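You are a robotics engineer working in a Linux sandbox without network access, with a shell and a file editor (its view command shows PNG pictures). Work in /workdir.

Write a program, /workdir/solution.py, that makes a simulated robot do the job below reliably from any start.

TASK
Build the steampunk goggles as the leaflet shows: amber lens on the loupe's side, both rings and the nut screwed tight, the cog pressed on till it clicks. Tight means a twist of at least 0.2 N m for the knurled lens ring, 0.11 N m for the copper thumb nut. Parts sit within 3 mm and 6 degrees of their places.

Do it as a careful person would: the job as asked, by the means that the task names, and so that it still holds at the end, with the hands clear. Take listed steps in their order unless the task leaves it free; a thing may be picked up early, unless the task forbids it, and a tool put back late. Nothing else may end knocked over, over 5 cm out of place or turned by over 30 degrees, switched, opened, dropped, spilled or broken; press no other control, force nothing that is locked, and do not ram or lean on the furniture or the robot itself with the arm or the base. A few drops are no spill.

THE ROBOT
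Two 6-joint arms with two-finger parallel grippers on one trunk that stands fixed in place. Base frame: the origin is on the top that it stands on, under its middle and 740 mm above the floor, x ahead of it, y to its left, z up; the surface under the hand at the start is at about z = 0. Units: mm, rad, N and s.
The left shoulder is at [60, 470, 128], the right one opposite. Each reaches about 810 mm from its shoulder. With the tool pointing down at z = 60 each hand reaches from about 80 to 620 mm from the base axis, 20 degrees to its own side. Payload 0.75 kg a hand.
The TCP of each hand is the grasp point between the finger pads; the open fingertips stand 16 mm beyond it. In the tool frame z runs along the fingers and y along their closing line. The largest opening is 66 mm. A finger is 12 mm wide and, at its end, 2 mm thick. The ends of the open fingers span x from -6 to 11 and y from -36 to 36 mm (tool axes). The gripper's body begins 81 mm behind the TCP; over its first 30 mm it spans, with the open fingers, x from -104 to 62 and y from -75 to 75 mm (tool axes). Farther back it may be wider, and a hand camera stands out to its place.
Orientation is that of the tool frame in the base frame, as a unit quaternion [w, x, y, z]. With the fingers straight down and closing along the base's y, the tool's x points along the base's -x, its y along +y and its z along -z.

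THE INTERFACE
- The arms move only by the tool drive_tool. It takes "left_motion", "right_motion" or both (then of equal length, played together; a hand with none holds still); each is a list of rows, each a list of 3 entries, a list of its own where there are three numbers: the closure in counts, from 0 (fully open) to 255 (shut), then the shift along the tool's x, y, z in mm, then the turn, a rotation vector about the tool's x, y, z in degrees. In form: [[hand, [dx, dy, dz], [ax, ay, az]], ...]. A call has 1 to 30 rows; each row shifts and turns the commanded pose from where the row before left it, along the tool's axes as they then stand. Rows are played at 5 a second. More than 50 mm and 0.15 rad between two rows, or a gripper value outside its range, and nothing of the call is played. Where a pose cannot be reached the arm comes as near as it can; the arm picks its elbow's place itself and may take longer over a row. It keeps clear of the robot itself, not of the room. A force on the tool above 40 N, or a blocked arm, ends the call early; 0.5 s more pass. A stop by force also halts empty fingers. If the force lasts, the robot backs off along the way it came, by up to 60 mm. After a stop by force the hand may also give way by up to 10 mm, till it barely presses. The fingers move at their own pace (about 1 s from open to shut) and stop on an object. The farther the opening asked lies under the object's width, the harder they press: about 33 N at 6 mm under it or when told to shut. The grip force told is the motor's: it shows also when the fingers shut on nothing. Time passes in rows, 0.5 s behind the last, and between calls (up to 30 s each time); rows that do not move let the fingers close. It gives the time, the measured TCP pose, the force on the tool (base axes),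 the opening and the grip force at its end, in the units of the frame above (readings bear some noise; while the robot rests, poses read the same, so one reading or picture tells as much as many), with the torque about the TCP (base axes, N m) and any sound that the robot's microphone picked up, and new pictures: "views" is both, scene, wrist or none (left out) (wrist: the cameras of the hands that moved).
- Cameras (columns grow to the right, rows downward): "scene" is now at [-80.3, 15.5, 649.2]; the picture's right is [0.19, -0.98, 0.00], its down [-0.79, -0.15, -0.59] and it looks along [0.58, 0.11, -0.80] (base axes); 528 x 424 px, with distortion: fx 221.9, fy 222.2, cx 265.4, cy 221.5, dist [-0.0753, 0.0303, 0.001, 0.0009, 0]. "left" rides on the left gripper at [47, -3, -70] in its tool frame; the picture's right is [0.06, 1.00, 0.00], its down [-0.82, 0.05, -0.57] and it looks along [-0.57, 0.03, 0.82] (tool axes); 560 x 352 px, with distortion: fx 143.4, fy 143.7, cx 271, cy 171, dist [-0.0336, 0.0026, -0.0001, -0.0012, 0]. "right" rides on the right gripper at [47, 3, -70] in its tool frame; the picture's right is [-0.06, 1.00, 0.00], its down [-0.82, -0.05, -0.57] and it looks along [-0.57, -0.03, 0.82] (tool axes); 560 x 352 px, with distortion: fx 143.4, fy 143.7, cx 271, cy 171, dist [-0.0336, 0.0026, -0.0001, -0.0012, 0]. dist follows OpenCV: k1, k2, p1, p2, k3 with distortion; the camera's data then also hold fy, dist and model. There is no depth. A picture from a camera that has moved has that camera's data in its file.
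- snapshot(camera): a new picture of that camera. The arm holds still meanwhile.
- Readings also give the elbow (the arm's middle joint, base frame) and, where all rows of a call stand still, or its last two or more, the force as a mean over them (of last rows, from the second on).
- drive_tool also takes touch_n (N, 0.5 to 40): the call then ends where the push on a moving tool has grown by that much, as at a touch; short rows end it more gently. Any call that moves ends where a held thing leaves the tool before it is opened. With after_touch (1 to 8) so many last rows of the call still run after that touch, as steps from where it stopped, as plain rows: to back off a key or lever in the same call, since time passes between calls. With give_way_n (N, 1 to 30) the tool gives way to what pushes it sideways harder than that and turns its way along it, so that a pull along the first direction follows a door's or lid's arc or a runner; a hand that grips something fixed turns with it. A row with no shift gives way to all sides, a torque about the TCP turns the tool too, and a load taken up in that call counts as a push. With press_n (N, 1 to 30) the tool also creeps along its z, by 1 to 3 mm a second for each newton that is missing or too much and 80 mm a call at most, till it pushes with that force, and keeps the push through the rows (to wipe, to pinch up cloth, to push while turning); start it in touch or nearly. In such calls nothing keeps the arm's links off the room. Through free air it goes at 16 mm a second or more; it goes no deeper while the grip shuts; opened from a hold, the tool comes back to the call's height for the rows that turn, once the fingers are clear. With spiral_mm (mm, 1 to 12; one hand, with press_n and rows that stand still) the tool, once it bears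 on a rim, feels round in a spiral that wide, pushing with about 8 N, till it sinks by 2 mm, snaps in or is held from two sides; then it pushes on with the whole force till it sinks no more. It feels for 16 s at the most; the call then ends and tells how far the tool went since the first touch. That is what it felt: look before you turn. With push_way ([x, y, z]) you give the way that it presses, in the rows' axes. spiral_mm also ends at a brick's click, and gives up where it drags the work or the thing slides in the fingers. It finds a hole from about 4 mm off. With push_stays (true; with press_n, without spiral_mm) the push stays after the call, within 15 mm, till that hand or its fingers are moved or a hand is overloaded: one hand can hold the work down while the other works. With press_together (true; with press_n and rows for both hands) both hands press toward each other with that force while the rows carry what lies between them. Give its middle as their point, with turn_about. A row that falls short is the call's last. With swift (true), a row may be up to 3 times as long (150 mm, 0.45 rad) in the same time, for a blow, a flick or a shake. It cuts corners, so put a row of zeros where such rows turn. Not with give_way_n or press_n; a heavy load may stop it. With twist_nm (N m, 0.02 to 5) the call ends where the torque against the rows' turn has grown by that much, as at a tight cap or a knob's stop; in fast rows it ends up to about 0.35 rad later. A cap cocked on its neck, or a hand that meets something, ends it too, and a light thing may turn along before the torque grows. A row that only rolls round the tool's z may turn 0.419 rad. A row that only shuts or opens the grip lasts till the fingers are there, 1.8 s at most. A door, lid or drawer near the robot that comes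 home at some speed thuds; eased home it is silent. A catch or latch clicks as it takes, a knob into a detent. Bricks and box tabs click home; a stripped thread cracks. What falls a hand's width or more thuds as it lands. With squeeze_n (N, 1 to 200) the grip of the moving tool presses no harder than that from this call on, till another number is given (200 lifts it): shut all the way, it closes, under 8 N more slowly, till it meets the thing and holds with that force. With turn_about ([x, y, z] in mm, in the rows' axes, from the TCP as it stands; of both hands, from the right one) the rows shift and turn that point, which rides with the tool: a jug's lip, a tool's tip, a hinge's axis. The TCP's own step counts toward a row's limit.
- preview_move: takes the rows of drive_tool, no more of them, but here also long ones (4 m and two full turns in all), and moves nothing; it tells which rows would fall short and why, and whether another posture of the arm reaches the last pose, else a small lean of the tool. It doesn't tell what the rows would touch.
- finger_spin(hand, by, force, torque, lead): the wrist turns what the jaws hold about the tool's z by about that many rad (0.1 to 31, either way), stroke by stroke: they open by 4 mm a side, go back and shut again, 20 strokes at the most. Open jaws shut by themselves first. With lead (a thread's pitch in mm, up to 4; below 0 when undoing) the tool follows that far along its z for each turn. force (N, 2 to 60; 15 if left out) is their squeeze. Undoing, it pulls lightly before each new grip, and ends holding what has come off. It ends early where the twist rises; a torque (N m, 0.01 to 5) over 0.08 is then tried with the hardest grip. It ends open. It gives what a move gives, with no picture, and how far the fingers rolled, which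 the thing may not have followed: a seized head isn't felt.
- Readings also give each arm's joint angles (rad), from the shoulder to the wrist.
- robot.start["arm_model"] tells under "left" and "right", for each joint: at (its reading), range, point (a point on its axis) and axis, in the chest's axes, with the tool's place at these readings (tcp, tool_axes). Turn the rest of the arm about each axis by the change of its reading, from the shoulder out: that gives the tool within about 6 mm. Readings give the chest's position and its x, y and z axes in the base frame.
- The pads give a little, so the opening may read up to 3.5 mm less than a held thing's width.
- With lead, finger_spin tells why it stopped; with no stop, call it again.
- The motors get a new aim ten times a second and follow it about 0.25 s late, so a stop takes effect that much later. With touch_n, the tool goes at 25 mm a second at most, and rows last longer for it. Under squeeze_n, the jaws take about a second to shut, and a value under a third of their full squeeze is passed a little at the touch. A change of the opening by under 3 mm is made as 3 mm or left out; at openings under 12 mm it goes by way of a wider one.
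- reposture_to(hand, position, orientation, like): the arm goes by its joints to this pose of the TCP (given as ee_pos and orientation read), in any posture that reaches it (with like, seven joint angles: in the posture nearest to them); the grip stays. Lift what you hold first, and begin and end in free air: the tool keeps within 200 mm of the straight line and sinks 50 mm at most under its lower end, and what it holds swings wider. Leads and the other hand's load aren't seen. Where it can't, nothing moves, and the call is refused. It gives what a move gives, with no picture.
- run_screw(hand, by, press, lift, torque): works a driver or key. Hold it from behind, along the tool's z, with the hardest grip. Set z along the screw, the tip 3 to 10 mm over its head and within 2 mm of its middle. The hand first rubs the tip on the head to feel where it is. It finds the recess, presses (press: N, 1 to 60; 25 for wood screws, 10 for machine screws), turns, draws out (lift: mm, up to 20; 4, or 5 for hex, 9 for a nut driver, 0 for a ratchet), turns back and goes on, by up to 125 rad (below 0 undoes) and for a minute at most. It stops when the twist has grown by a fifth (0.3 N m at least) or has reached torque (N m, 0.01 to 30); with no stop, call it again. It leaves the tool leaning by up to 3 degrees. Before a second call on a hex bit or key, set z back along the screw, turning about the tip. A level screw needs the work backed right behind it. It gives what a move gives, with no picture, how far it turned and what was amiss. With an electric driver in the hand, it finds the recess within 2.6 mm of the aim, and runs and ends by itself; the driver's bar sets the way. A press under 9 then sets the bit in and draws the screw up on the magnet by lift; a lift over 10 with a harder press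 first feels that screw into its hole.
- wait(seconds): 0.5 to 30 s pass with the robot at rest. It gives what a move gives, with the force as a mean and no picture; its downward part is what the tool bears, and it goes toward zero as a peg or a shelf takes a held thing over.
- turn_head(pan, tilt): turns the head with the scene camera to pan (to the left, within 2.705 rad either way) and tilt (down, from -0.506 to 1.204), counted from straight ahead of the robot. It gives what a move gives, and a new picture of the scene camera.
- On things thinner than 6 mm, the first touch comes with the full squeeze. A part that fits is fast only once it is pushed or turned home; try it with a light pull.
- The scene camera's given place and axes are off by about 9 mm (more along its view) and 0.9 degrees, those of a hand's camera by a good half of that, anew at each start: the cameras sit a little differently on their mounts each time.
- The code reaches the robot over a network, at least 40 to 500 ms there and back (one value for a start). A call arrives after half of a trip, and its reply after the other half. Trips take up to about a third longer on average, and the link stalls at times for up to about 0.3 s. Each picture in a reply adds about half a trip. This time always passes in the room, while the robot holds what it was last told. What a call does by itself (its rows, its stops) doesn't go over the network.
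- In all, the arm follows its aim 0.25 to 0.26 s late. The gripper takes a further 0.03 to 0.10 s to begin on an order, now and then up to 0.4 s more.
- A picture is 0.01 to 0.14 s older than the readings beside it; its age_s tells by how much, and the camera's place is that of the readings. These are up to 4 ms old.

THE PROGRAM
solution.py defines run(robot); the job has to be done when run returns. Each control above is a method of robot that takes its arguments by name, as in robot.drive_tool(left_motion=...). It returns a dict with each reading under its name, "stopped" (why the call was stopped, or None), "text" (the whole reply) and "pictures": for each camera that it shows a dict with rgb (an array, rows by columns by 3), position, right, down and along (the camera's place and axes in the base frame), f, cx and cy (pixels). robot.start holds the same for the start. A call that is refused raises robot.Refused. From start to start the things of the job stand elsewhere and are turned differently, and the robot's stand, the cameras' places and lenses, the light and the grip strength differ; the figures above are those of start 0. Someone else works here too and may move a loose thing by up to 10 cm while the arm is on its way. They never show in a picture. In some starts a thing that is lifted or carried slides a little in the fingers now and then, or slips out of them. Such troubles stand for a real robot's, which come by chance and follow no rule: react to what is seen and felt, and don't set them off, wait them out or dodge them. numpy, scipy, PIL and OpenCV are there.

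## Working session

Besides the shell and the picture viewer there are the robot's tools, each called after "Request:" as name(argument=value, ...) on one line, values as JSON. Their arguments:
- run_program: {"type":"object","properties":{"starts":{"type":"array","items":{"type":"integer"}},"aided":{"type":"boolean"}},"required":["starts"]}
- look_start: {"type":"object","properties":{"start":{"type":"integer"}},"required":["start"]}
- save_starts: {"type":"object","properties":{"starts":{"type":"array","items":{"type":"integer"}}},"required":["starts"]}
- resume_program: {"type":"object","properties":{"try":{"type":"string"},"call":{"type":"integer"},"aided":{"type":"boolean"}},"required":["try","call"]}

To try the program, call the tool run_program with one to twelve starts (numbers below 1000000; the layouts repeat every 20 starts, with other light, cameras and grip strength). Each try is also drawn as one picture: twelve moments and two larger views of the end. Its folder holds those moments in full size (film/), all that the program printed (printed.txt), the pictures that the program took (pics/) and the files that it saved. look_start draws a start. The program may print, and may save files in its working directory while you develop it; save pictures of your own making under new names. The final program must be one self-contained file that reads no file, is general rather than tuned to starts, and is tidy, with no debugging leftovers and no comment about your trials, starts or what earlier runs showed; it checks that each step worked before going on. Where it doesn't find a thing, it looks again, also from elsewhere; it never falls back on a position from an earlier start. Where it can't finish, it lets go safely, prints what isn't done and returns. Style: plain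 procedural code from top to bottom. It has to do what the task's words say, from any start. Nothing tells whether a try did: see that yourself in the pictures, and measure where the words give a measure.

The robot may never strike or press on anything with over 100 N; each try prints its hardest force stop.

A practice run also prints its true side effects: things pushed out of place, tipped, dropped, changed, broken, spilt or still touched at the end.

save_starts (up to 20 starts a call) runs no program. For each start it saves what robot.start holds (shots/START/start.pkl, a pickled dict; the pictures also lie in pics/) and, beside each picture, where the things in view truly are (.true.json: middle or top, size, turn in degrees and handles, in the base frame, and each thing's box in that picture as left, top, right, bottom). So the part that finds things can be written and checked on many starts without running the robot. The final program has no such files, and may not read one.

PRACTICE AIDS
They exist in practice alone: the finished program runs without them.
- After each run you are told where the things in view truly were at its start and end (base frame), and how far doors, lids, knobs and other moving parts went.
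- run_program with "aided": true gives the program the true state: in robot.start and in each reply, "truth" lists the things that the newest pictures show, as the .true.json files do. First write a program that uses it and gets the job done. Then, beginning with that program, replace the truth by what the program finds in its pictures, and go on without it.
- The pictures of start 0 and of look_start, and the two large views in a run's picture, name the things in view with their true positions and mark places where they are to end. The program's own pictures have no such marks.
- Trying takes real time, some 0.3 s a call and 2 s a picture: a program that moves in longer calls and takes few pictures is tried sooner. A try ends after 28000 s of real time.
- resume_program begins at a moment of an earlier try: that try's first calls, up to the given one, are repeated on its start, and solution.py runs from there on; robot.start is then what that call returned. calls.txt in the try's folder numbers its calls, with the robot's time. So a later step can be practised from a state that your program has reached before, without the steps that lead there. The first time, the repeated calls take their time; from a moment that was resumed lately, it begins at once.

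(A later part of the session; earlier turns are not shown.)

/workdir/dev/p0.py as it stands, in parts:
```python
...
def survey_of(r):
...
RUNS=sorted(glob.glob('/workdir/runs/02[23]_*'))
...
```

```bash
cd /workdir; cat src/e_shapes.py src/f_room.py src/g_find.py
```

```text
# ---------------------------------------------------------------- the kit
# A part's frame has its origin in the middle of its underside. The loupe's is at its eye, with x toward the glass.
# The goggle frame's y runs along the straps, and the post stands at +x, -y.

CUP_Y, POST, PEG = 40.0, np.array([22.0, -82.0]), np.array([15.0, 0.0])
LEDGE_TOP, NECK_TOP, BRACKET_TOP, POST_TOP, BOSS_TOP, PEG_TOP = 26.5, 31.3, 14.0, 55.0, 31.0, 38.5
LOUPE_LENGTH = norm(POST - [0, -CUP_Y])
LOUPE_YAW = np.arctan2(-CUP_Y - POST[1], -POST[0])


def turned_part(radius, low, high, bore=0.0, x=0.0):
    """Edges and tube of a cylinder, with or without a bore."""
    edges = [circle(radius, low, x), circle(radius, high, x)] + [circle(bore, z, x) for z in (low, high) if bore]
    return edges, [(x, 0, radius, bore, low, high)]


def joined(*pieces, strong=10.0):
    return make_shape(sum((edges for edges, _ in pieces), []), sum((tubes for _, tubes in pieces), []), strong)


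def moved(shape, T):
    """Edges and tubes of a shape that stands upright at T."""
    edges = np.column_stack([apply(T, shape.edges[:, :3]), shape.edges[:, 3:6] @ T[:3, :3].T, shape.edges[:, 6:]])
    return [edges], [(*apply(T, [x, y, 0])[:2], outer, inner, low + T[2, 3], high + T[2, 3])
                     for x, y, outer, inner, low, high in shape.tubes]


def bare_frame():
    edges, tubes = [circle(5.5, BOSS_TOP, *PEG), circle(2.5, POST_TOP, *POST)], []
    for side in (1, -1):
        edges += [circle(r, z, 0, side * CUP_Y) for r, z in ((22, NECK_TOP), (19, LEDGE_TOP), (27, 25))]
        edges += [rectangle(13.3, 9.3, 6, 2.0, (-0.7, -0.5, 0)) + np.r_[0, side * 111.8, np.zeros(7)]]
        edges += [straight((x, side * 68, 2.5), (x, side * 101, 2.5), 3) for x in (10, -10)]
        tubes += [(0, side * CUP_Y, 24.5, 22, LEDGE_TOP, NECK_TOP), (0, side * CUP_Y, 27, 19, 0, 25)]
    bracket = shift(*POST, BRACKET_TOP) @ turn(z=LOUPE_YAW)
    edges += [straight(*apply(bracket, [[-4, y, 0], [20, y, 0]])) for y in (7, -7)]
    return edges, tubes + [(*POST, 2.1, 0, BRACKET_TOP, 47), (*POST, 2.5, 0, 47, POST_TOP), (*PEG, 5.5, 0, 26.1, BOSS_TOP)]


def cog_wheel():
    corners = np.vstack([apply(turn(z=k * np.pi / 6), [[8.4, -1.4, 2.7], [11.2, -1, 2.7], [11.2, 1, 2.7], [8.4, 1.4, 2.7]])
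                         for k in range(12)])
    teeth = [straight(a, b, 5).mean(axis=0, keepdims=True) for a, b in zip(corners, np.roll(corners, -1, axis=0))]
    return teeth + [circle(7, 2.7), circle(7, 10.3)], [(0, 0, 7, 0, 2.7, 10.3)]


def kind(shape, radius, height, hold, rest=0.0, entry=0.0, pitch=0.0):
    """radius, hold: where the fingers take it; over its seat, it meets the frame at entry and is let go at rest."""
    return SimpleNamespace(shape=shape, radius=radius, height=height, hold=hold, rest=rest, entry=entry, pitch=pitch)


STEM = [straight((7, -2.2, 5.5), (32, -2.2, 5.5)), straight((32, 2.2, 5.5), (7, 2.2, 5.5))], []
KINDS = {
    "frame": kind(joined(bare_frame(), strong=15.0), 27, POST_TOP, 15.0),
    "lens": kind(joined(turned_part(21, 0, 8.5)), 21, 8.5, 6.5, 2.5, 5.0),
    "ring": kind(joined(turned_part(28.2, 0, 14.4), ([circle(18, 14.4)], [])), 29, 14, 8.0, 3.0, 8.0, 2.0),
    "spacer": kind(joined(turned_part(6.9, 0, 26.3, 3.2)), 7, 26, 19.0, 0.0, 41.0),
    "loupe": kind(joined(turned_part(6.5, 0, 8, 2.75), turned_part(15, 0, 8, 12.5, LOUPE_LENGTH), STEM), 6.5, 8, 5.5, 0.0, 15.0),
    "nut": kind(joined(turned_part(10.5, 4.3, 14.3, 2.9)), 11, 14, 8.5, 4.0, 7.0, 0.8),
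    "cog": kind(joined(cog_wheel()), 7, 14, 7.5, 3.0, 7.5),
}
# In the leaflet's order: name, kind, and the part's place on the frame.
STEPS = (
    ("frame", "frame", np.eye(4)),
    ("amber lens", "lens", shift(0, -CUP_Y, LEDGE_TOP)),
    ("green lens", "lens", shift(0, CUP_Y, LEDGE_TOP)),
    ("first ring", "ring", shift(0, -CUP_Y, 24)),
    ("second ring", "ring", shift(0, CUP_Y, 24)),
    ("spacer", "spacer", shift(*POST, BRACKET_TOP)),
    ("loupe", "loupe", shift(*POST, BRACKET_TOP + 26) @ turn(z=LOUPE_YAW)),
    ("nut", "nut", shift(*POST, BRACKET_TOP + 34)),
    ("cog", "cog", shift(*PEG, BOSS_TOP)),
)


def new_parts():
    """pose: in the base frame while the part is loose; fitted: its pose on the frame once it is there."""
    return {name: SimpleNamespace(name=name, kind=key, seat=seat, pose=None, fitted=None, **vars(KINDS[key]))
            for name, key, seat in STEPS}


def mark_fitted(part, where):
    """Notes that a part is on the frame, or no longer is, and redraws the frame's outline."""
    part.fitted = where
    S.frame.shape = joined(bare_frame(), *(moved(p.shape, p.fitted) for p in S.parts.values() if p.fitted is not None),
                           strong=15.0)


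def spread(across, up, tilt, yaw):
    return np.diag(np.array([across, across, up, tilt, tilt, yaw]) ** 2)


def refit(shape, T, views, covariance, guesses=150):
    """Best pose of a shape near T, and how much of its outline the pictures bear out."""
    cameras = [inv(view.pose) @ T for view in views]
    found = locate(views, shape, lambda x: [camera @ twist(x) for camera in cameras], covariance, guesses)
    return T @ twist(found.x), found.quality


# ---------------------------------------------------------------- room for the hand, and the choice of a grasp

PINS = ((70, -180), (70, -240), (0, -190))  # on the board
LEAFLET_HALF, LEAFLET_DEPTH, LEAFLET_TOP = 210.0, 96.0, 265.0
BITE = 3.5  # how far the fingertips reach past the point where they hold a part
BODY = np.array([(x, y, z) for x, y, near in ((-104, 0, -90), (-104, 25, -90), (-104, -25, -90), (62, 22, -58), (62, -22, -58),
                                              (30, 75, -81), (30, -75, -81), (-30, 75, -81), (-30, -75, -81), (0, 75, -60),
                                              (0, -75, -60), (-60, 0, -81), (62, 0, -58)) for z in (near, -125)])


def finger_points(width):
    return np.array([(x, side * (width / 2 + y), FINGERTIP - h) for side in (1, -1) for h in (0, 8, 16, 28, 42, 58)
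                     for x in (-3.5 - 0.35 * h, 3, 9.5 + 0.2 * h) for y in (0, 2.5 + 0.42 * h)])


def columns(part, T):
    """Upright cylinders (x, y, radius, top) that cover a part at T."""
    if part.kind == "frame":
        pieces = [(x, y, outer, high) for x, y, outer, _, _, high in part.shape.tubes] + [(*PEG, 1.5, PEG_TOP)]
        pieces += [(0, y, 14, 6) for y in (-110, -92, -74, 74, 92, 110)] + [(8, 0, 13, 17), (18, -75, 11, BRACKET_TOP)]
    elif part.kind == "loupe":
        pieces = [(0, 0, 6.5, 8), (13, 0, 4, 6), (24, 0, 4, 6), (LOUPE_LENGTH, 0, 15, 8)]
    else:
        outer = 11 if part.kind == "cog" else part.radius
        return np.array([[*apply(T, [0, 0, z])[:2], outer, apply(T, [0, 0, z])[2] + outer * np.sin(lean(T))]
                         for z in (0, part.height)])
    return np.array([[*apply(T, [x, y, top])[:2], radius, apply(T, [x, y, top])[2]] for x, y, radius, top in pieces])


def obstacles(*but):
    """Cylinders over the board's pins and all that lies about."""
    found = [[(*apply(S.board, [*pin, 0])[:2], 3, 21) for pin in PINS]]
    return np.vstack(found + [columns(part, part.pose) for part in S.parts.values()
                              if part.pose is not None and part.fitted is None and not any(part is p for p in but)])


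def distance(points, things, upward=1.0):
    """Least distance from points to the table and what stands on it; distances upward count so many times."""
    on_board, on_leaflet = apply(inv(S.board), points), apply(inv(S.leaflet), points)
    beside = norm(points[:, None, :2] - things[:, :2], axis=2) - things[:, 2]
    return min(upward * points[:, 2].min(),
               np.maximum(beside, upward * (points[:, 2:] - things[:, 3])).min(),
               np.maximum((abs(on_board[:, :2]) - BOARD_HALF).max(1), upward * (points[:, 2] - BOARD_TOP)).min(),
               np.maximum(abs(on_leaflet[:, 1]) - LEAFLET_HALF,
                          abs(on_leaflet[:, 0]) - LEAFLET_DEPTH * (1 - points[:, 2] / LEAFLET_TOP)).min() - 5)


def off_robot(points):
    """Least distance from points to the camera's pole and the arms' feet."""
    return min(norm(points[:, :2], axis=1).min() - 50, norm(abs(points[:, :2]) - [60, 470], axis=1).min() - 95)


def strain(hand, T, width, things):
    """How awkward it is to have the hand at T: 0 at best, infinite where it cannot be."""
    if not reachable(hand, T):
        return np.inf
    body, fingers, q = apply(T, BODY), apply(T, finger_points(width)), joints_for(hand, T)
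    room = min(distance(fingers, things, 3.0), distance(body, things) - 5, off_robot(np.vstack([body, fingers])))
    if room < 1.5:
        return np.inf
    return 0.03 * max(9 - room, 0) ** 2 + 2 * lean(T) + 3 * max(0.85 - q[2], 0) + 0.1 * q[5] ** 2 + max(abs(q[3]) - 0.6, 0)


def wide(part):
    """Opening with which the fingers go round a part."""
    return min(OPEN, 2 * part.radius + 16)


def grasp(point, spin, pitch=0.0, pad=2.0):
    """Tool pose, in a part's frame, that holds it at a point."""
    return shift(*point) @ turn(z=spin) @ turn(y=pitch) @ hand_down([0, 0, FINGERTIP - BITE]) @ shift(-pad)


def grasps(part):
    """Ways to take a part, each with what speaks against it."""
    if part.kind == "frame":
        return [(grasp([0, y, part.hold], spin + skew, pitch), abs(skew) + 2 * abs(pitch)) for y in (CUP_Y, -CUP_Y)
                for spin in (np.pi / 2, -np.pi / 2) for skew in (-0.3, 0, 0.3) for pitch in (-0.25, 0, 0.25)]
    if lean(part.pose) > 1:
        level = np.arctan2(part.pose[2, 1], part.pose[2, 0])
        return [(grasp([0, 0, part.height / 2 + 2], level + spin, side * pitch), 0) for spin, side in ((0, 1), (np.pi, -1))
                for pitch in np.pi / 2 + np.array([-0.72, -0.62, -0.5, 0, 0.5, 0.62, 0.72])]
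    spins = np.radians(np.arange(0, 360, 15))
    if part.kind == "loupe":
        spins = spins[abs(np.cos(spins)) > 0.8]
    return [(grasp([0, 0, part.hold + 5 * abs(pitch)], spin, pitch), 2 * abs(pitch)) for spin in spins
            for pitch in (0, -0.2, 0.2, -0.4, 0.4)]


def plan(part, targets, hands=HANDS):
    """The easiest way to take a part and bring it to one of the targets (pose, what speaks against it), or None."""
    things, ways = obstacles(part), []
    for hand in hands:
        for hold, cost in grasps(part):
            ways.append((cost + strain(hand, part.pose @ hold, wide(part), things), hand, hold))
    best = SimpleNamespace(cost=np.inf)
    for cost, hand, hold in sorted(ways, key=lambda way: way[0]):
        for target, more in targets:
            if cost + more < best.cost:
                total = cost + more + strain(hand, target @ hold, 2 * part.radius + 5, things)
                if total < best.cost:
                    best = SimpleNamespace(cost=total, hand=hand, hold=hold, target=target)
    return best if best.cost < np.inf else None


def spun(T, part):
    """All poses in which a part sits as at T."""
    spins = np.radians(np.arange(0, 360, 20)) if part.kind not in ("frame", "loupe") else [0]
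    return [T @ turn(z=spin) for spin in spins]


def travel_height(a, b, reach):
    """Height that clears all within reach of the way from a to b."""
    things = obstacles(*(arm.holding for arm in S.arm.values()))
    span = (b - a)[:2]
    along = np.clip((things[:, :2] - a[:2]) @ span / max(span @ span, 1e-6), 0, 1)
    near = norm(things[:, :2] - a[:2] - along[:, None] * span, axis=1) < things[:, 2] + reach
    return max(things[near, 3].max(initial=0), MAT_TOP) + 14
# ---------------------------------------------------------------- finding things

CELL = 2.0
GRID = np.stack(np.meshgrid(np.arange(0, 600, CELL), np.arange(-520, 520, CELL), indexing="ij"), axis=-1)


def ground(points):
    """Height of the table, board or mat under points."""
    local = abs((points[..., :2] - S.board[:2, 3]) @ S.board[:2, :2])
    return np.where((local < MAT_HALF).all(-1), MAT_TOP, np.where((local < BOARD_HALF).all(-1), BOARD_TOP, 0.0))


def colours(view, points):
    """Colours that a picture shows at points of the base frame, and how sharply it shows them (0: not at all)."""
    local = apply(inv(view.pose), points)
    pixels, far = project(view, local), norm(local, axis=-1)
    seen = (sample(view.clear, pixels, cv2.INTER_NEAREST) > 0) & (norm(local[..., :2], axis=-1) < 2.4 * local[..., 2])
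    return sample(view.rgb, pixels), seen * (view.pose[2, 3] - points[..., 2]) / far * np.minimum(view.fx / far, 0.7) ** 2


def wood(view):
    """Colour of the board in a picture, by which its other colours are judged."""
    points = apply(S.board, [(x, y, BOARD_TOP) for x in range(-90, 91, 10) for y in range(-300, 301, 10)
                             if abs(x) > 60 or abs(y) > 135])
    rgb, weight = colours(view, points[None])
    if (weight > 0).sum() > 40:
        S.wood[view.hand] = np.percentile(rgb[weight > 0], 60, axis=0)
    return S.wood[view.hand]


def tint(rgb, board):
    """Redness, blueness and brightness against the board's, as logarithms."""
    r, g, b = np.moveaxis(np.log((rgb + 8) / (board + 8)), -1, 0)
    return np.stack([r - g, b - g, g], axis=-1)


def top_view(views):
    """The tint a little over the ground on which most pictures agree, and how well each cell is seen."""
    points = np.dstack([GRID, ground(GRID) + 6])
    tints, weights = zip(*((tint(rgb, wood(view)).astype(np.float16), weight.astype(np.float32))
                           for view in views for rgb, weight in [colours(view, points)]))
    tints, weights = np.array(tints), np.array(weights)
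    top = np.zeros(tints.shape[1:], np.float32)
    for channel in range(3):
        order = np.argsort(tints[..., channel], axis=0)
        total = np.cumsum(np.take_along_axis(weights, order, 0), axis=0)
        middle = np.take_along_axis(order, (total < total[-1] / 2).sum(0)[None], 0)
        top[..., channel] = np.take_along_axis(tints[..., channel], middle, 0)[0]
    return top, weights.sum(0)
```

```bash
cd /workdir; cat src/h_handle.py; cat dev/build.sh dev/dbg.py dev/p0.py dev/load.py dev/e9.py dev/e8.py
```

```text
# ---------------------------------------------------------------- taking and placing

def travel(hand, T):
    """Goes to T over whatever is in the way."""
    arm, here = S.arm[hand], tool(hand)
    other = HANDS[hand == "left"]
    if abs(tool(other)[1, 3]) < 400 and not S.arm[other].pressing:
        park(other)
    hanging = FINGERTIP + (arm.holding.hold if arm.holding else 6)
    reach = {"frame": 170, "loupe": 70}.get(arm.holding.kind, 55) if arm.holding else 60
    height = travel_height(here[:3, 3], T[:3, 3], reach) + hanging
    if here[2, 3] < height - 3:
        move(hand, shift(z=height - here[2, 3]) @ here)
    if T[2, 3] < height - 3:
        move(hand, shift(z=height - T[2, 3]) @ T)
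    move(hand, T)


def look(hand):
    """A picture from where the hand is, which also keeps the arm's calibration fresh."""
    view = snapshot(hand)
    if not S.arm[hand].holding:
        sight(view)
    return view


def aside(hand, T):
    """A pose near T from which the camera sees past the fingers, or else T."""
    things = obstacles(S.arm[hand].holding)
    for x, y in ((-38, 0), (-25, 25), (-25, -25), (0, 35), (0, -35), (25, 0)):
        if strain(hand, T @ shift(x, y), OPEN, things) < np.inf:
            return T @ shift(x, y)
    return T


def see_held(hand, view):
    """Measures how the part lies in the fingers, and masks it in the picture."""
    arm = S.arm[hand]
    part, camera, pads = arm.holding, inv(mount(hand)), shift(2, 0, FINGERTIP - BITE)
    still, slid = (locate([view], part.shape, lambda x: [camera @ pads @ twist(x) @ inv(pads) @ arm.gripped],
                          np.diag(np.square(doubt))) for doubt in ([1.2, 0.3, 0.15, 0.01, 0.02, 0.03], [3, 0.3, 3, 0.01, 0.2, 0.1]))
    found = slid if slid.quality > still.quality + 0.08 else still
    arm.held = pads @ twist(found.x) @ inv(pads) @ arm.gripped
    if found is slid:
        arm.gripped = arm.held
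    say(' held', part.name, arm.held[:3, 3], found.x * DEG, np.array([still.quality, slid.quality]))  # DEBUG
    cover(view, cv2.convexHull(project(view, apply(camera @ arm.held, part.shape.edges[:, :3])).astype(np.float32))[:, 0], 3)


def see_frame(hand):
    """Measures the frame's pose anew, and that of a part in the hand."""
    view = snapshot(hand)
    if S.arm[hand].holding:
        see_held(hand, view)
    for scale in (1, 4):
        T, quality = refit(S.frame.shape, S.frame.pose, [view], spread(1.5 * scale, 1, 0.004, 0.015 * scale))
        say(' frame', untwist(inv(S.frame.pose) @ T) * DEG, round(quality, 2))  # DEBUG
        if quality > 0.27:
            S.frame.pose = T
            return view
    raise Trouble("the frame is not where it was")


def take(part, hand, hold):
    """Looks at a part from close by and picks it up."""
    arm, above = S.arm[hand], shift(z=-(part.height - part.hold + BITE + 12))
    S.tag = part.name + ' take'  # DEBUG
    grip(hand, OPEN)
    travel(hand, aside(hand, shift(z=10) @ part.pose @ hold @ above))
    views = [look(hand)]
    settle(hand, part.pose @ hold @ above, 2.0, 2.0, 3)
    views.append(look(hand))
    update_view(views[0])
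    T, quality = refit(part.shape, part.pose, views, spread(3, 0.8, 0.02, 0.15 if part.kind == 'cog' else 0.05))
    say(part.name, 'seen', untwist(inv(part.pose) @ T) * DEG, round(quality, 2))  # DEBUG
    if quality < 0.25:
        raise Trouble(f"the {part.name} is not where it was")
    part.pose = T
    grip(hand, wide(part))
    settle(hand, T @ hold @ above @ shift(z=8), 1.0)
    settle(hand, T @ hold, 1.0, 0.8, 6)
    arm.gripped = inv(tool(hand)) @ T
    arm.gripped = shift(y=-apply(arm.gripped @ hold, [2, 0, FINGERTIP - BITE])[1]) @ arm.gripped
    grip(hand, 0)
    say(' gripped', miss(hand, T @ hold)[0], state(hand))  # DEBUG
    if abs(opening(hand) + 1.3 - 2 * part.radius) > 3:
        raise Trouble(f"the fingers missed the {part.name}")
    arm.holding = part
    move(hand, shift(z=16) @ tool(hand))
    see_held(hand, snapshot(hand))


def holding_at(hand, target):
    """Tool pose that brings the held part to a target."""
    return target @ inv(S.arm[hand].held)


def let_go(hand, width):
    """Takes the load off, opens the fingers and draws them back."""
    arm = S.arm[hand]
    steer(hand, tool(hand), free=False)
    arm.holding = None
    grip(hand, min(width, OPEN))
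    T = tool(hand)
    settle(hand, T @ shift(z=-10), 2.0, 3.0, 2)
    move(hand, shift(z=14) @ T @ shift(z=-14))


def set_down(hand, target):
    """Puts the held part down on the board or the table."""
    part = S.arm[hand].holding
    S.tag = part.name + ' down'  # DEBUG
    travel(hand, shift(z=14) @ holding_at(hand, target))
    see_held(hand, snapshot(hand))
    settle(hand, shift(z=6) @ holding_at(hand, target), 1.5, 2.0, 5)
    left = lower(hand, shift(z=-3) @ holding_at(hand, target), 2)
    say(' set down', left - 3, state(hand))  # DEBUG
    part.pose = tool(hand) @ S.arm[hand].held
    let_go(hand, wide(part))


def put_on(hand, seat):
    """Lowers the held part onto its seat on the frame, feeling round it where it stays on the rim."""
    part = S.arm[hand].holding
    S.tag = part.name + ' put'  # DEBUG

    def at(height, offset=(0, 0)):
        return shift(*offset, height) @ holding_at(hand, S.frame.pose @ seat)
    clear = max(part.entry + 14, POST_TOP + 12 - seat[2, 3])
    travel(hand, aside(hand, at(clear)))
    see_frame(hand)
    move(hand, at(clear))
    settle(hand, at(part.entry + 7), 1.5)
    for offset in ((0, 0), (0, 0), (1.3, 0), (-1.3, 0), (0, 1.3), (0, -1.3)):
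        see_frame(hand)
        ok = settle(hand, at(part.entry + 2, offset), 0.6, 1.0, 12)
        say(' hover', ok, miss(hand, at(part.entry + 2, offset))[0])  # DEBUG
        left = lower(hand, at(part.rest - 1.5, offset), 4) - 1.5
        say(' lowered', round(left, 1), miss(hand, at(part.rest, offset))[0], state(hand))  # DEBUG
        if left < min(part.entry - part.rest - 1, 2.5):
            mark_fitted(part, shift(z=part.rest + left) @ seat)
            return
        settle(hand, at(part.entry + 5), 1.5, 1.5, 4)
    raise Trouble(f"the {part.name} does not go onto its seat")


# ---------------------------------------------------------------- fastening

def on_strap(hand, height):
    """Pose of a hand that leans outward with its fingertips on the strap's end on its own side."""
    return (S.frame.pose @ shift(0, SIDE[hand] * 110, 3 + height) @ turn(x=-SIDE[hand] * 0.65)
            @ hand_down([0, 0, FINGERTIP]) @ shift(-2.5))


def hold_frame(hand):
    S.tag = 'hold'  # DEBUG
    grip(hand, 0)
    travel(hand, on_strap(hand, 30))
    settle(hand, on_strap(hand, 8), 1.5)
    left = lower(hand, on_strap(hand, -5), 10)
    say('hold', left, state(hand))  # DEBUG
    S.arm[hand].pressing = True


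def release_frame(hand):
    S.arm[hand].pressing = False
    steer(hand, tool(hand), free=False)
    move(hand, shift(z=40) @ tool(hand))
    park(hand)


def roll_to(hand, T):
    """Turns the last joint alone to where it will be at T."""
    drive(hand, [np.r_[S.arm[hand].aim[:5], joints_for(hand, T)[5]]])


def screw(part, torque):
    """Turns a ring or the nut, stroke by stroke, till the twist has grown by torque; the other hand holds the frame."""
    hand, helper = HANDS if part.seat[1, 3] > 0 else HANDS[::-1]
    hold_frame(helper)
    S.tag = part.name + ' screw'  # DEBUG
    twists, tight, turned = [], False, 0

    def at(height, spin):
        return S.frame.pose @ shift(*part.fitted[:3, 3]) @ grasp([0, 0, part.hold + height], spin, pad=0)
    middle = -SIDE[hand] * joints_for(hand, at(0, 0))[5]
    things = obstacles()
    first = min(middle + np.arange(2.75, 1.5, -0.2),
                key=lambda spin: strain(hand, at(0, spin), wide(part), things) - spin)
    for stroke in range(12):
        grip(hand, wide(part))
        if stroke:
            roll_to(hand, at(0, first))
        else:
            travel(hand, at(part.height + 6, first))
        see_frame(hand)
        settle(hand, at(part.height, first), 1.0, 2.0)
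        settle(hand, at(0, first), 0.8, 0.8, 6)
        grip(hand, 0)
        say(' regrip', miss(hand, at(0, first))[0], state(hand))  # DEBUG
        start, spin, out = tool(hand)[2, 3], first, []
        while spin > middle - 2.4 and not tight:
            grown = twists[-1] - np.median(twists) if len(twists) > 3 else 0
            step = (0.8 if turned < S.fast else 0.25) if grown < 0.07 else 0.08
            step = min(step, spin - middle + 2.75)
            spin -= step; turned += step
            T = at(0, spin)
            steer(hand, shift(z=tool(hand)[2, 3] - T[2, 3]) @ T, 3, free=False)
            twists.append(roll_torque(hand))
            tight = len(twists) > 4 and twists[-1] - np.median(twists) > torque
            out.append(f"{turned:.1f}:{twists[-1]:.2f}" + ''.join(extra(S.reply)))  # DEBUG
            if part.kind == 'nut' and turned > 22: out[-1] += loupe_angle(hand)
        say(' stroke', ' '.join(out), miss(hand, at(0, spin))[0])  # DEBUG
        mark_fitted(part, part.seat if tight else shift(z=max(part.rest - turned * part.pitch / 6.28, 0)) @ part.seat)
        let_go(hand, 2 * part.radius + 5)
        if tight:
            break
    release_frame(helper)
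    see_frame(hand)
    return tight
#!/bin/bash
# usage: build.sh [experiment file]
cd /workdir
if [ -n "$1" ]; then cat src/[a-y]_*.py dev/dbg.py $1 > solution.py; else cat src/[a-z]_*.py > solution.py; fi
python3 -m py_compile solution.py
# ---- development helpers
import pickle, time
np.set_printoptions(precision=2, suppress=True, linewidth=170)
DEG = np.array([1, 1, 1, 57.3, 57.3, 57.3])
LOG = []
_make_view = make_view
def make_view(picture, hand=None):
    v = _make_view(picture, hand)
    v.picture = picture; v.index = len(LOG)
    LOG.append(dict(picture=picture, hand=hand, reply={k: x for k, x in S.reply.items() if k != 'pictures'}, tag=getattr(S, 'tag', ''),
                    calibration=S.arm[hand].calibration.copy() if hand else None))
    return v
def dump(**more):
    state = {k: v for k, v in vars(S).items() if k not in ('robot', 'views', 'scene', 'reply', 'random')}
    pickle.dump(dict(log=LOG, state=state, truth=S.robot.start.get('truth'), **more), open('log.pkl', 'wb'))
def extra(r):
    return [l for l in r['text'].split('\n') if not l.startswith(('left_', 'right_', 'chest', 'head', 'clock', 'left joints', 'right joints', 'truth', 'stops so far'))]
TRUTH_NAME = {'frame':'goggle frame','amber lens':'amber goggle lens','green lens':'green goggle lens','first ring':'knurled lens ring','second ring':'knurled lens ring',
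  'spacer':'black loupe spacer','loupe':'swing loupe','nut':'copper thumb nut','cog':'silver brow cog'}
def from_truth():
    tr = S.robot.start['truth']
    b = [t for t in tr if 'board' in t['name']][0]
    W = S.board @ inv(shift(*b['centre'][:2]) @ turn(z=np.radians(b['yaw'] + 90)))
    S.W = W; S.parts = new_parts(); S.frame = S.parts['frame']
    for n, p in S.parts.items():
        t = [t for t in tr if t['name'] == TRUTH_NAME[n]][-1 if n == 'second ring' else 0]
        p.pose = W @ shift(*t['centre'][:2], t['foot_top_z'][0]) @ turn(z=np.radians(t['yaw']))
        if n == 'loupe': p.pose = p.pose @ shift(-28)
        if n == 'frame': p.pose = p.pose @ turn(z=np.pi/2)
    t = [t for t in tr if 'leaflet' in t['name']][0]
    S.leaflet = W @ shift(*t['centre'][:2]) @ turn(z=np.radians(t['yaw'] + 90))
def say(*a):
    print(f"{S.reply['clock']:.0f}s", *a)
def state(h):
    r = S.reply
    return f"F{np.array(r[h+'_ft_force'])} M{np.array(r[h+'_ft_torque'])} w{r[h+'_gripper_width']} g{r[h+'_grip_force']} {extra(r)}"
def save_state():
    pickle.dump({k: v for k, v in vars(S).items() if k not in ('robot', 'views', 'scene', 'reply')}, open(f'state_{getattr(S, "tag", "")}.pkl', 'wb'))
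def run(robot):
    try:
        experiment(robot)
    except Exception:
        import traceback; print(traceback.format_exc()[-1500:])
    finally:
        dump()
exec(open('/workdir/dev/load.py').read())
NAME={'frame':'goggle frame','amber lens':'amber','green lens':'green','first ring':'knurled','second ring':'knurled','spacer':'spacer','loupe':'swing','nut':'nut','cog':'cog'}
def survey_of(r):
    d,V=load_run(r); S.wood={}; tr=d['truth']
    b=[t for t in tr if 'board' in t['name']][0]
    S.W=S.board@inv(shift(*b['centre'][:2])@turn(z=np.radians(b['yaw']+90)))
    G={}
    for n,k in NAME.items():
        t=[t for t in tr if k in t['name']]
        if t: t=dict(t[-1 if n=='second ring' else 0]); t['c']=apply(S.W,t['centre']); t['h']=np.radians(t['yaw'])+heading(S.W); G[n]=t
    G['leaflet']=[t for t in tr if 'leaflet' in t['name']][0]
    return [v for v in V if v.tag==''][:19],G
RUNS=sorted(glob.glob('/workdir/runs/02[23]_*'))
def picture(top):
    g=np.exp(top[...,2]); return (np.clip(np.dstack([g*np.exp(top[...,1])*140,g*190,g*np.exp(top[...,0])*225]),0,255)).astype(np.uint8)[::-1,::-1]
import sys,glob,pickle,time,json
sys.path.insert(0,'/workdir/dev')
for _f in sorted(glob.glob('/workdir/src/[a-y]_*.py')): exec(compile(open(_f).read(),_f,'exec'))
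from mont import *
np.set_printoptions(precision=2,suppress=True,linewidth=170)
S.random=np.random.default_rng(0)
DEG=np.array([1,1,1,57.3,57.3,57.3])
def overlay(view,items,s=3,box=None,gamma=1):
    im=up((255*(view.rgb[:,:,::-1]/255)**gamma).astype(np.uint8),s)
    for k,(shape,T) in enumerate(items):
        px,_,seen=in_picture(view,T,outline(shape,inv(T)[:3,3]))
        for u in px[seen]: cv2.circle(im,tuple(int(round(x*16)) for x in ((u+.5)*s-.5)),12,[(255,255,0),(0,255,0),(255,0,255)][k%3],-1,cv2.LINE_AA,4)
    if box is not None:
        x0,y0,x1,y1=[int(v*s) for v in box]; o=np.zeros((y1-y0,x1-x0,3),np.uint8)
        a=im[max(y0,0):max(y1,0),max(x0,0):max(x1,0)]; o[max(-y0,0):max(-y0,0)+a.shape[0],max(-x0,0):max(-x0,0)+a.shape[1]]=a; im=o
    return im
def load_run(path, calibrated='final'):
    d=pickle.load(open(path+'/log.pkl','rb'))
    for k,v in d['state'].items(): setattr(S,k,v)
    views=[]
    for e in d['log']:
        S.reply=e['reply']; v=make_view(e['picture'],e['hand']); v.tag=e['tag']; v.entry=e; views.append(v)
    return d,views
def ray(view,px):
    K=np.array([[view.fx,0,view.cx],[0,view.fy,view.cy],[0,0,1]])
    u=cv2.undistortPointsIter(np.array(px,float).reshape(-1,1,2),K,np.array(view.distortion,float),None,None,(3,50,1e-9)).reshape(-1,2)
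    return np.c_[u,np.ones(len(u))]@view.pose[:3,:3].T
def crop(view,T,P,r,items,size=480,gamma=1):
    c=apply(inv(view.pose)@T,P); px=project(view,c); rad=r*view.fx/max(c[2],1)
    s=size/2/rad
    M=np.array([[s,0,size/2-s*px[0]],[0,s,size/2-s*px[1]]])
    im=cv2.warpAffine((255*(view.rgb[:,:,::-1]/255)**gamma).astype(np.uint8),M,(size,size),flags=cv2.INTER_CUBIC)
    for k,(shape,Ts) in enumerate(items):
        Tc=inv(view.pose)@Ts
        p,_,seen=in_picture(view,Tc,outline(shape,inv(Tc)[:3,3]))
        for u in p[seen]: cv2.circle(im,tuple(int(round(x*16)) for x in (M@np.r_[u,1])),16,[(255,255,0),(0,255,0),(255,0,255)][k%3],-1,cv2.LINE_AA,4)
    return im
def experiment(robot):
    begin(robot)
    print([ (a.agreeing,len(a.sightings)) for a in S.arm.values()], S.board[:2,3])
def install(p):
    for k in range(3):
        try: return install1(p)
        except Trouble as e:
            print(e)
            if any(a.holding for a in S.arm.values()) and 'left the tool' not in str(e): raise
            for h in HANDS: S.arm[h].holding=None; grip(h,OPEN); park(h)
            t=[t for t in S.robot.snapshot(camera='scene')['truth'] if t['name']==TRUTH_NAME[p.name]][0]; print(t)
            p.pose = S.W @ shift(*t['centre'][:2], t['foot_top_z'][0]) @ turn(z=np.radians(t['yaw'])) @ shift(-28*(p.name=='loupe'))
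    raise Trouble('x')
def install1(p,hands=HANDS):
    w=plan(p,[(shift(z=p.rest+.5)@S.frame.pose@T,0) for T in spun(p.seat,p)],hands)
    say('plan',p.name,w.hand,round(w.cost,2),'yaw',np.degrees([heading(-p.pose@w.hold),heading(-w.target@w.hold)]),round(lean(w.target@w.hold),2))
    seat=inv(S.frame.pose)@shift(z=-p.rest-.5)@w.target
    take(p,w.hand,w.hold); put_on(w.hand,seat); return w.hand

def loupe_angle(h):
    v=snapshot(h); p=S.parts['loupe']; T0=S.frame.pose@p.seat
    T,q=refit(p.shape,T0,[v],spread(1,1,.01,.2),300)
    return f"/{np.degrees(heading(inv(T0)@T)):.0f}({q:.1f})"
def experiment(robot):
    begin(robot); from_truth()
    for n in ('amber lens','first ring','spacer','loupe','nut'):
        p=S.parts[n]; h=install(p); let_go(h,2*p.radius+8); see_frame(h)
        if n=='first ring': S.fast=6; say(screw(p,.4))
    S.fast=22; say(screw(S.parts['nut'],.3))
    h='right'; move(h,shift(z=30)@tool(h)); snapshot(h)
```

```bash
cd /workdir; ls runs; ls shots 2>/dev/null | head -30; cat dev/map.py dev/mont.py; python3 - <<'E'
exec(open('/workdir/dev/p0.py').read())
V,G=survey_of(RUNS[1])
for k,t in G.items(): print(k,t)
print(len(V),[ (v.hand, v.rgb.shape) for v in V[:3]])
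E
```

```text
002_start2
003_start2
004_start2
005_start17
005_start2
005_start4
005_start9
006_start2
007_start2
007_start5
008_start2
009_start2
010_start2
011_start2
012_start2
013_start2
014_start2
015_start22
016_start22
017_start22
018_start22
019_start22
020_start22
021_start22
022_start100
022_start101
022_start103
022_start104
022_start105
022_start106
022_start107
022_start108
022_start109
022_start110
0
1
10
11
12
13
14
15
16
17
18
19
2
3
4
5
6
7
8
9
exec(open('/workdir/dev/load.py').read())
def truth(n):
    things={}
    for f in sorted(glob.glob(f'/workdir/shots/{n}/pics/*.true.json')):
        for t in json.load(open(f))['things']: things[(t['name'],tuple(t['centre']))]=t
    return list(things.values())
if __name__=='__main__':
  ims=[]
  col={'amber':(0,140,255),'green':(0,180,0),'knurl':(0,200,220),'black':(0,0,0),'swing':(200,100,0),'coppe':(60,60,200),'silve':(150,150,150)}
  for n in range(20):
    im=np.full((290,480,3),255,np.uint8); px=lambda p:(int(240-p[1]/2),int(285-p[0]/2))
    for s in (1,-1): cv2.circle(im,px((60,470*s)),280,(220,220,220),1)
    cv2.circle(im,px((0,0)),85,(200,200,255),1)
    for t in truth(n):
        c=np.array(t['centre']); T=shift(*c)@turn(z=np.radians(t['yaw']))
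        box=lambda:cv2.polylines(im,[np.array([px(apply(T,[a*t['size'][0]/2,b*t['size'][1]/2,0])) for a,b in((1,1),(1,-1),(-1,-1),(-1,1))])],True,col.get(t['name'][:5],(90,90,90)),1)
        if 'brush' in t['name'] or 'twine' in t['name']: continue
        if t['name'][:5] in col and 'swing' not in t['name']: cv2.circle(im,px(c),int(t['size'][0]/4)+1,col[t['name'][:5]],-1)
        else: box()
        if 'frame' in t['name']: cv2.circle(im,px(apply(T@turn(z=np.pi/2),[22,-82,0])),3,(0,0,255),-1)
        if 'board' in t['name']:
            for p in((70,-180),(70,-240),(0,-190)): cv2.circle(im,px(apply(T@turn(z=np.pi/2),[*p,0])),2,(255,0,255),-1)
        if t['tilt']>2: cv2.putText(im,str(t['tilt']),px(c+[0,-15,0]),0,.4,(0,0,255))
    cv2.putText(im,str(n),(3,20),0,.7,(0,0,0),2); cv2.rectangle(im,(0,0),(479,289),(0,0,0)); ims.append(im)
  mont(ims,4)
import cv2,numpy as np
def mont(ims,cols,path='/workdir/v/a.png'):
    h=max(i.shape[0] for i in ims); w=max(i.shape[1] for i in ims)
    rows=(len(ims)+cols-1)//cols
    o=np.zeros((rows*h,cols*w,3),np.uint8)
    for k,i in enumerate(ims):
        o[k//cols*h:k//cols*h+i.shape[0],k%cols*w:k%cols*w+i.shape[1]]=i
    cv2.imwrite(path,o)
def up(x,s): return cv2.resize(np.ascontiguousarray(x),None,fx=s,fy=s,interpolation=cv2.INTER_CUBIC)
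frame {'name': 'goggle frame', 'centre': [343.0, -124.0, 37.0], 'size': [236.0, 54.0, 55.0], 'yaw': -170.0, 'tilt': 1, 'foot_top_z': [7.0, 67.0], 'c': array([ 348.7 , -113.57,   37.  ]), 'h': np.float64(-2.9619491583128084)}
amber lens {'name': 'amber goggle lens', 'centre': [244.0, 152.0, 14.0], 'size': [42.0, 42.0, 9.0], 'yaw': -105.0, 'tilt': 0, 'foot_top_z': [9.0, 18.0], 'c': array([248.29, 161.92,  14.  ]), 'h': np.float64(-1.8274851445164941)}
green lens {'name': 'green goggle lens', 'centre': [401.0, 174.0, 5.0], 'size': [42.0, 42.0, 9.0], 'yaw': 49.0, 'tilt': 0, 'foot_top_z': [0.0, 9.0], 'c': array([405.18, 184.72,   5.  ]), 'h': np.float64(0.8603219035547734)}
first ring {'name': 'knurled lens ring', 'centre': [373.0, 276.0, 13.0], 'size': [58.0, 58.0, 14.0], 'yaw': 66.0, 'tilt': 12, 'foot_top_z': [-2.0, 28.0], 'c': array([376.66, 286.58,  13.  ]), 'h': np.float64(1.1570278763938096)}
second ring {'name': 'knurled lens ring', 'centre': [154.0, 265.0, 13.0], 'size': [58.0, 58.0, 14.0], 'yaw': 165.0, 'tilt': 12, 'foot_top_z': [-1.0, 27.0], 'c': array([157.72, 274.46,  13.  ]), 'h': np.float64(2.8849038358681955)}
spacer {'name': 'black loupe spacer', 'centre': [330.0, 67.0, 23.0], 'size': [14.0, 14.0, 26.0], 'yaw': -156.0, 'tilt': 5, 'foot_top_z': [9.0, 36.0], 'c': array([334.73,  77.36,  23.  ]), 'h': np.float64(-2.717603063033602)}
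loupe {'name': 'swing loupe', 'centre': [234.0, -276.0, 13.0], 'size': [69.0, 30.0, 8.0], 'yaw': -168.0, 'tilt': 0, 'foot_top_z': [9.0, 17.0], 'c': array([ 240.48, -266.13,   13.  ]), 'h': np.float64(-2.9270425732729217)}
nut {'name': 'copper thumb nut', 'centre': [266.0, -350.0, 11.0], 'size': [22.0, 22.0, 14.0], 'yaw': -7.0, 'tilt': 90, 'foot_top_z': [-3.0, 24.0], 'c': array([ 272.86, -339.96,   11.  ]), 'h': np.float64(-0.11706247756205107)}
cog {'name': 'silver brow cog', 'centre': [202.0, -34.0, 16.0], 'size': [22.0, 21.0, 14.0], 'yaw': 117.0, 'tilt': 0, 'foot_top_z': [9.0, 23.0], 'c': array([207.24, -24.29,  16.  ]), 'h': np.float64(2.0471457949109175)}
leaflet {'name': 'goggles leaflet', 'centre': [580.0, -25.0, 133.0], 'size': [420.0, 193.0, 265.0], 'yaw': -90.0, 'tilt': 0, 'foot_top_z': [0.0, 265.0]}
19 [(None, (424, 528, 3)), ('left', (352, 560, 3)), ('left', (352, 560, 3))]
```

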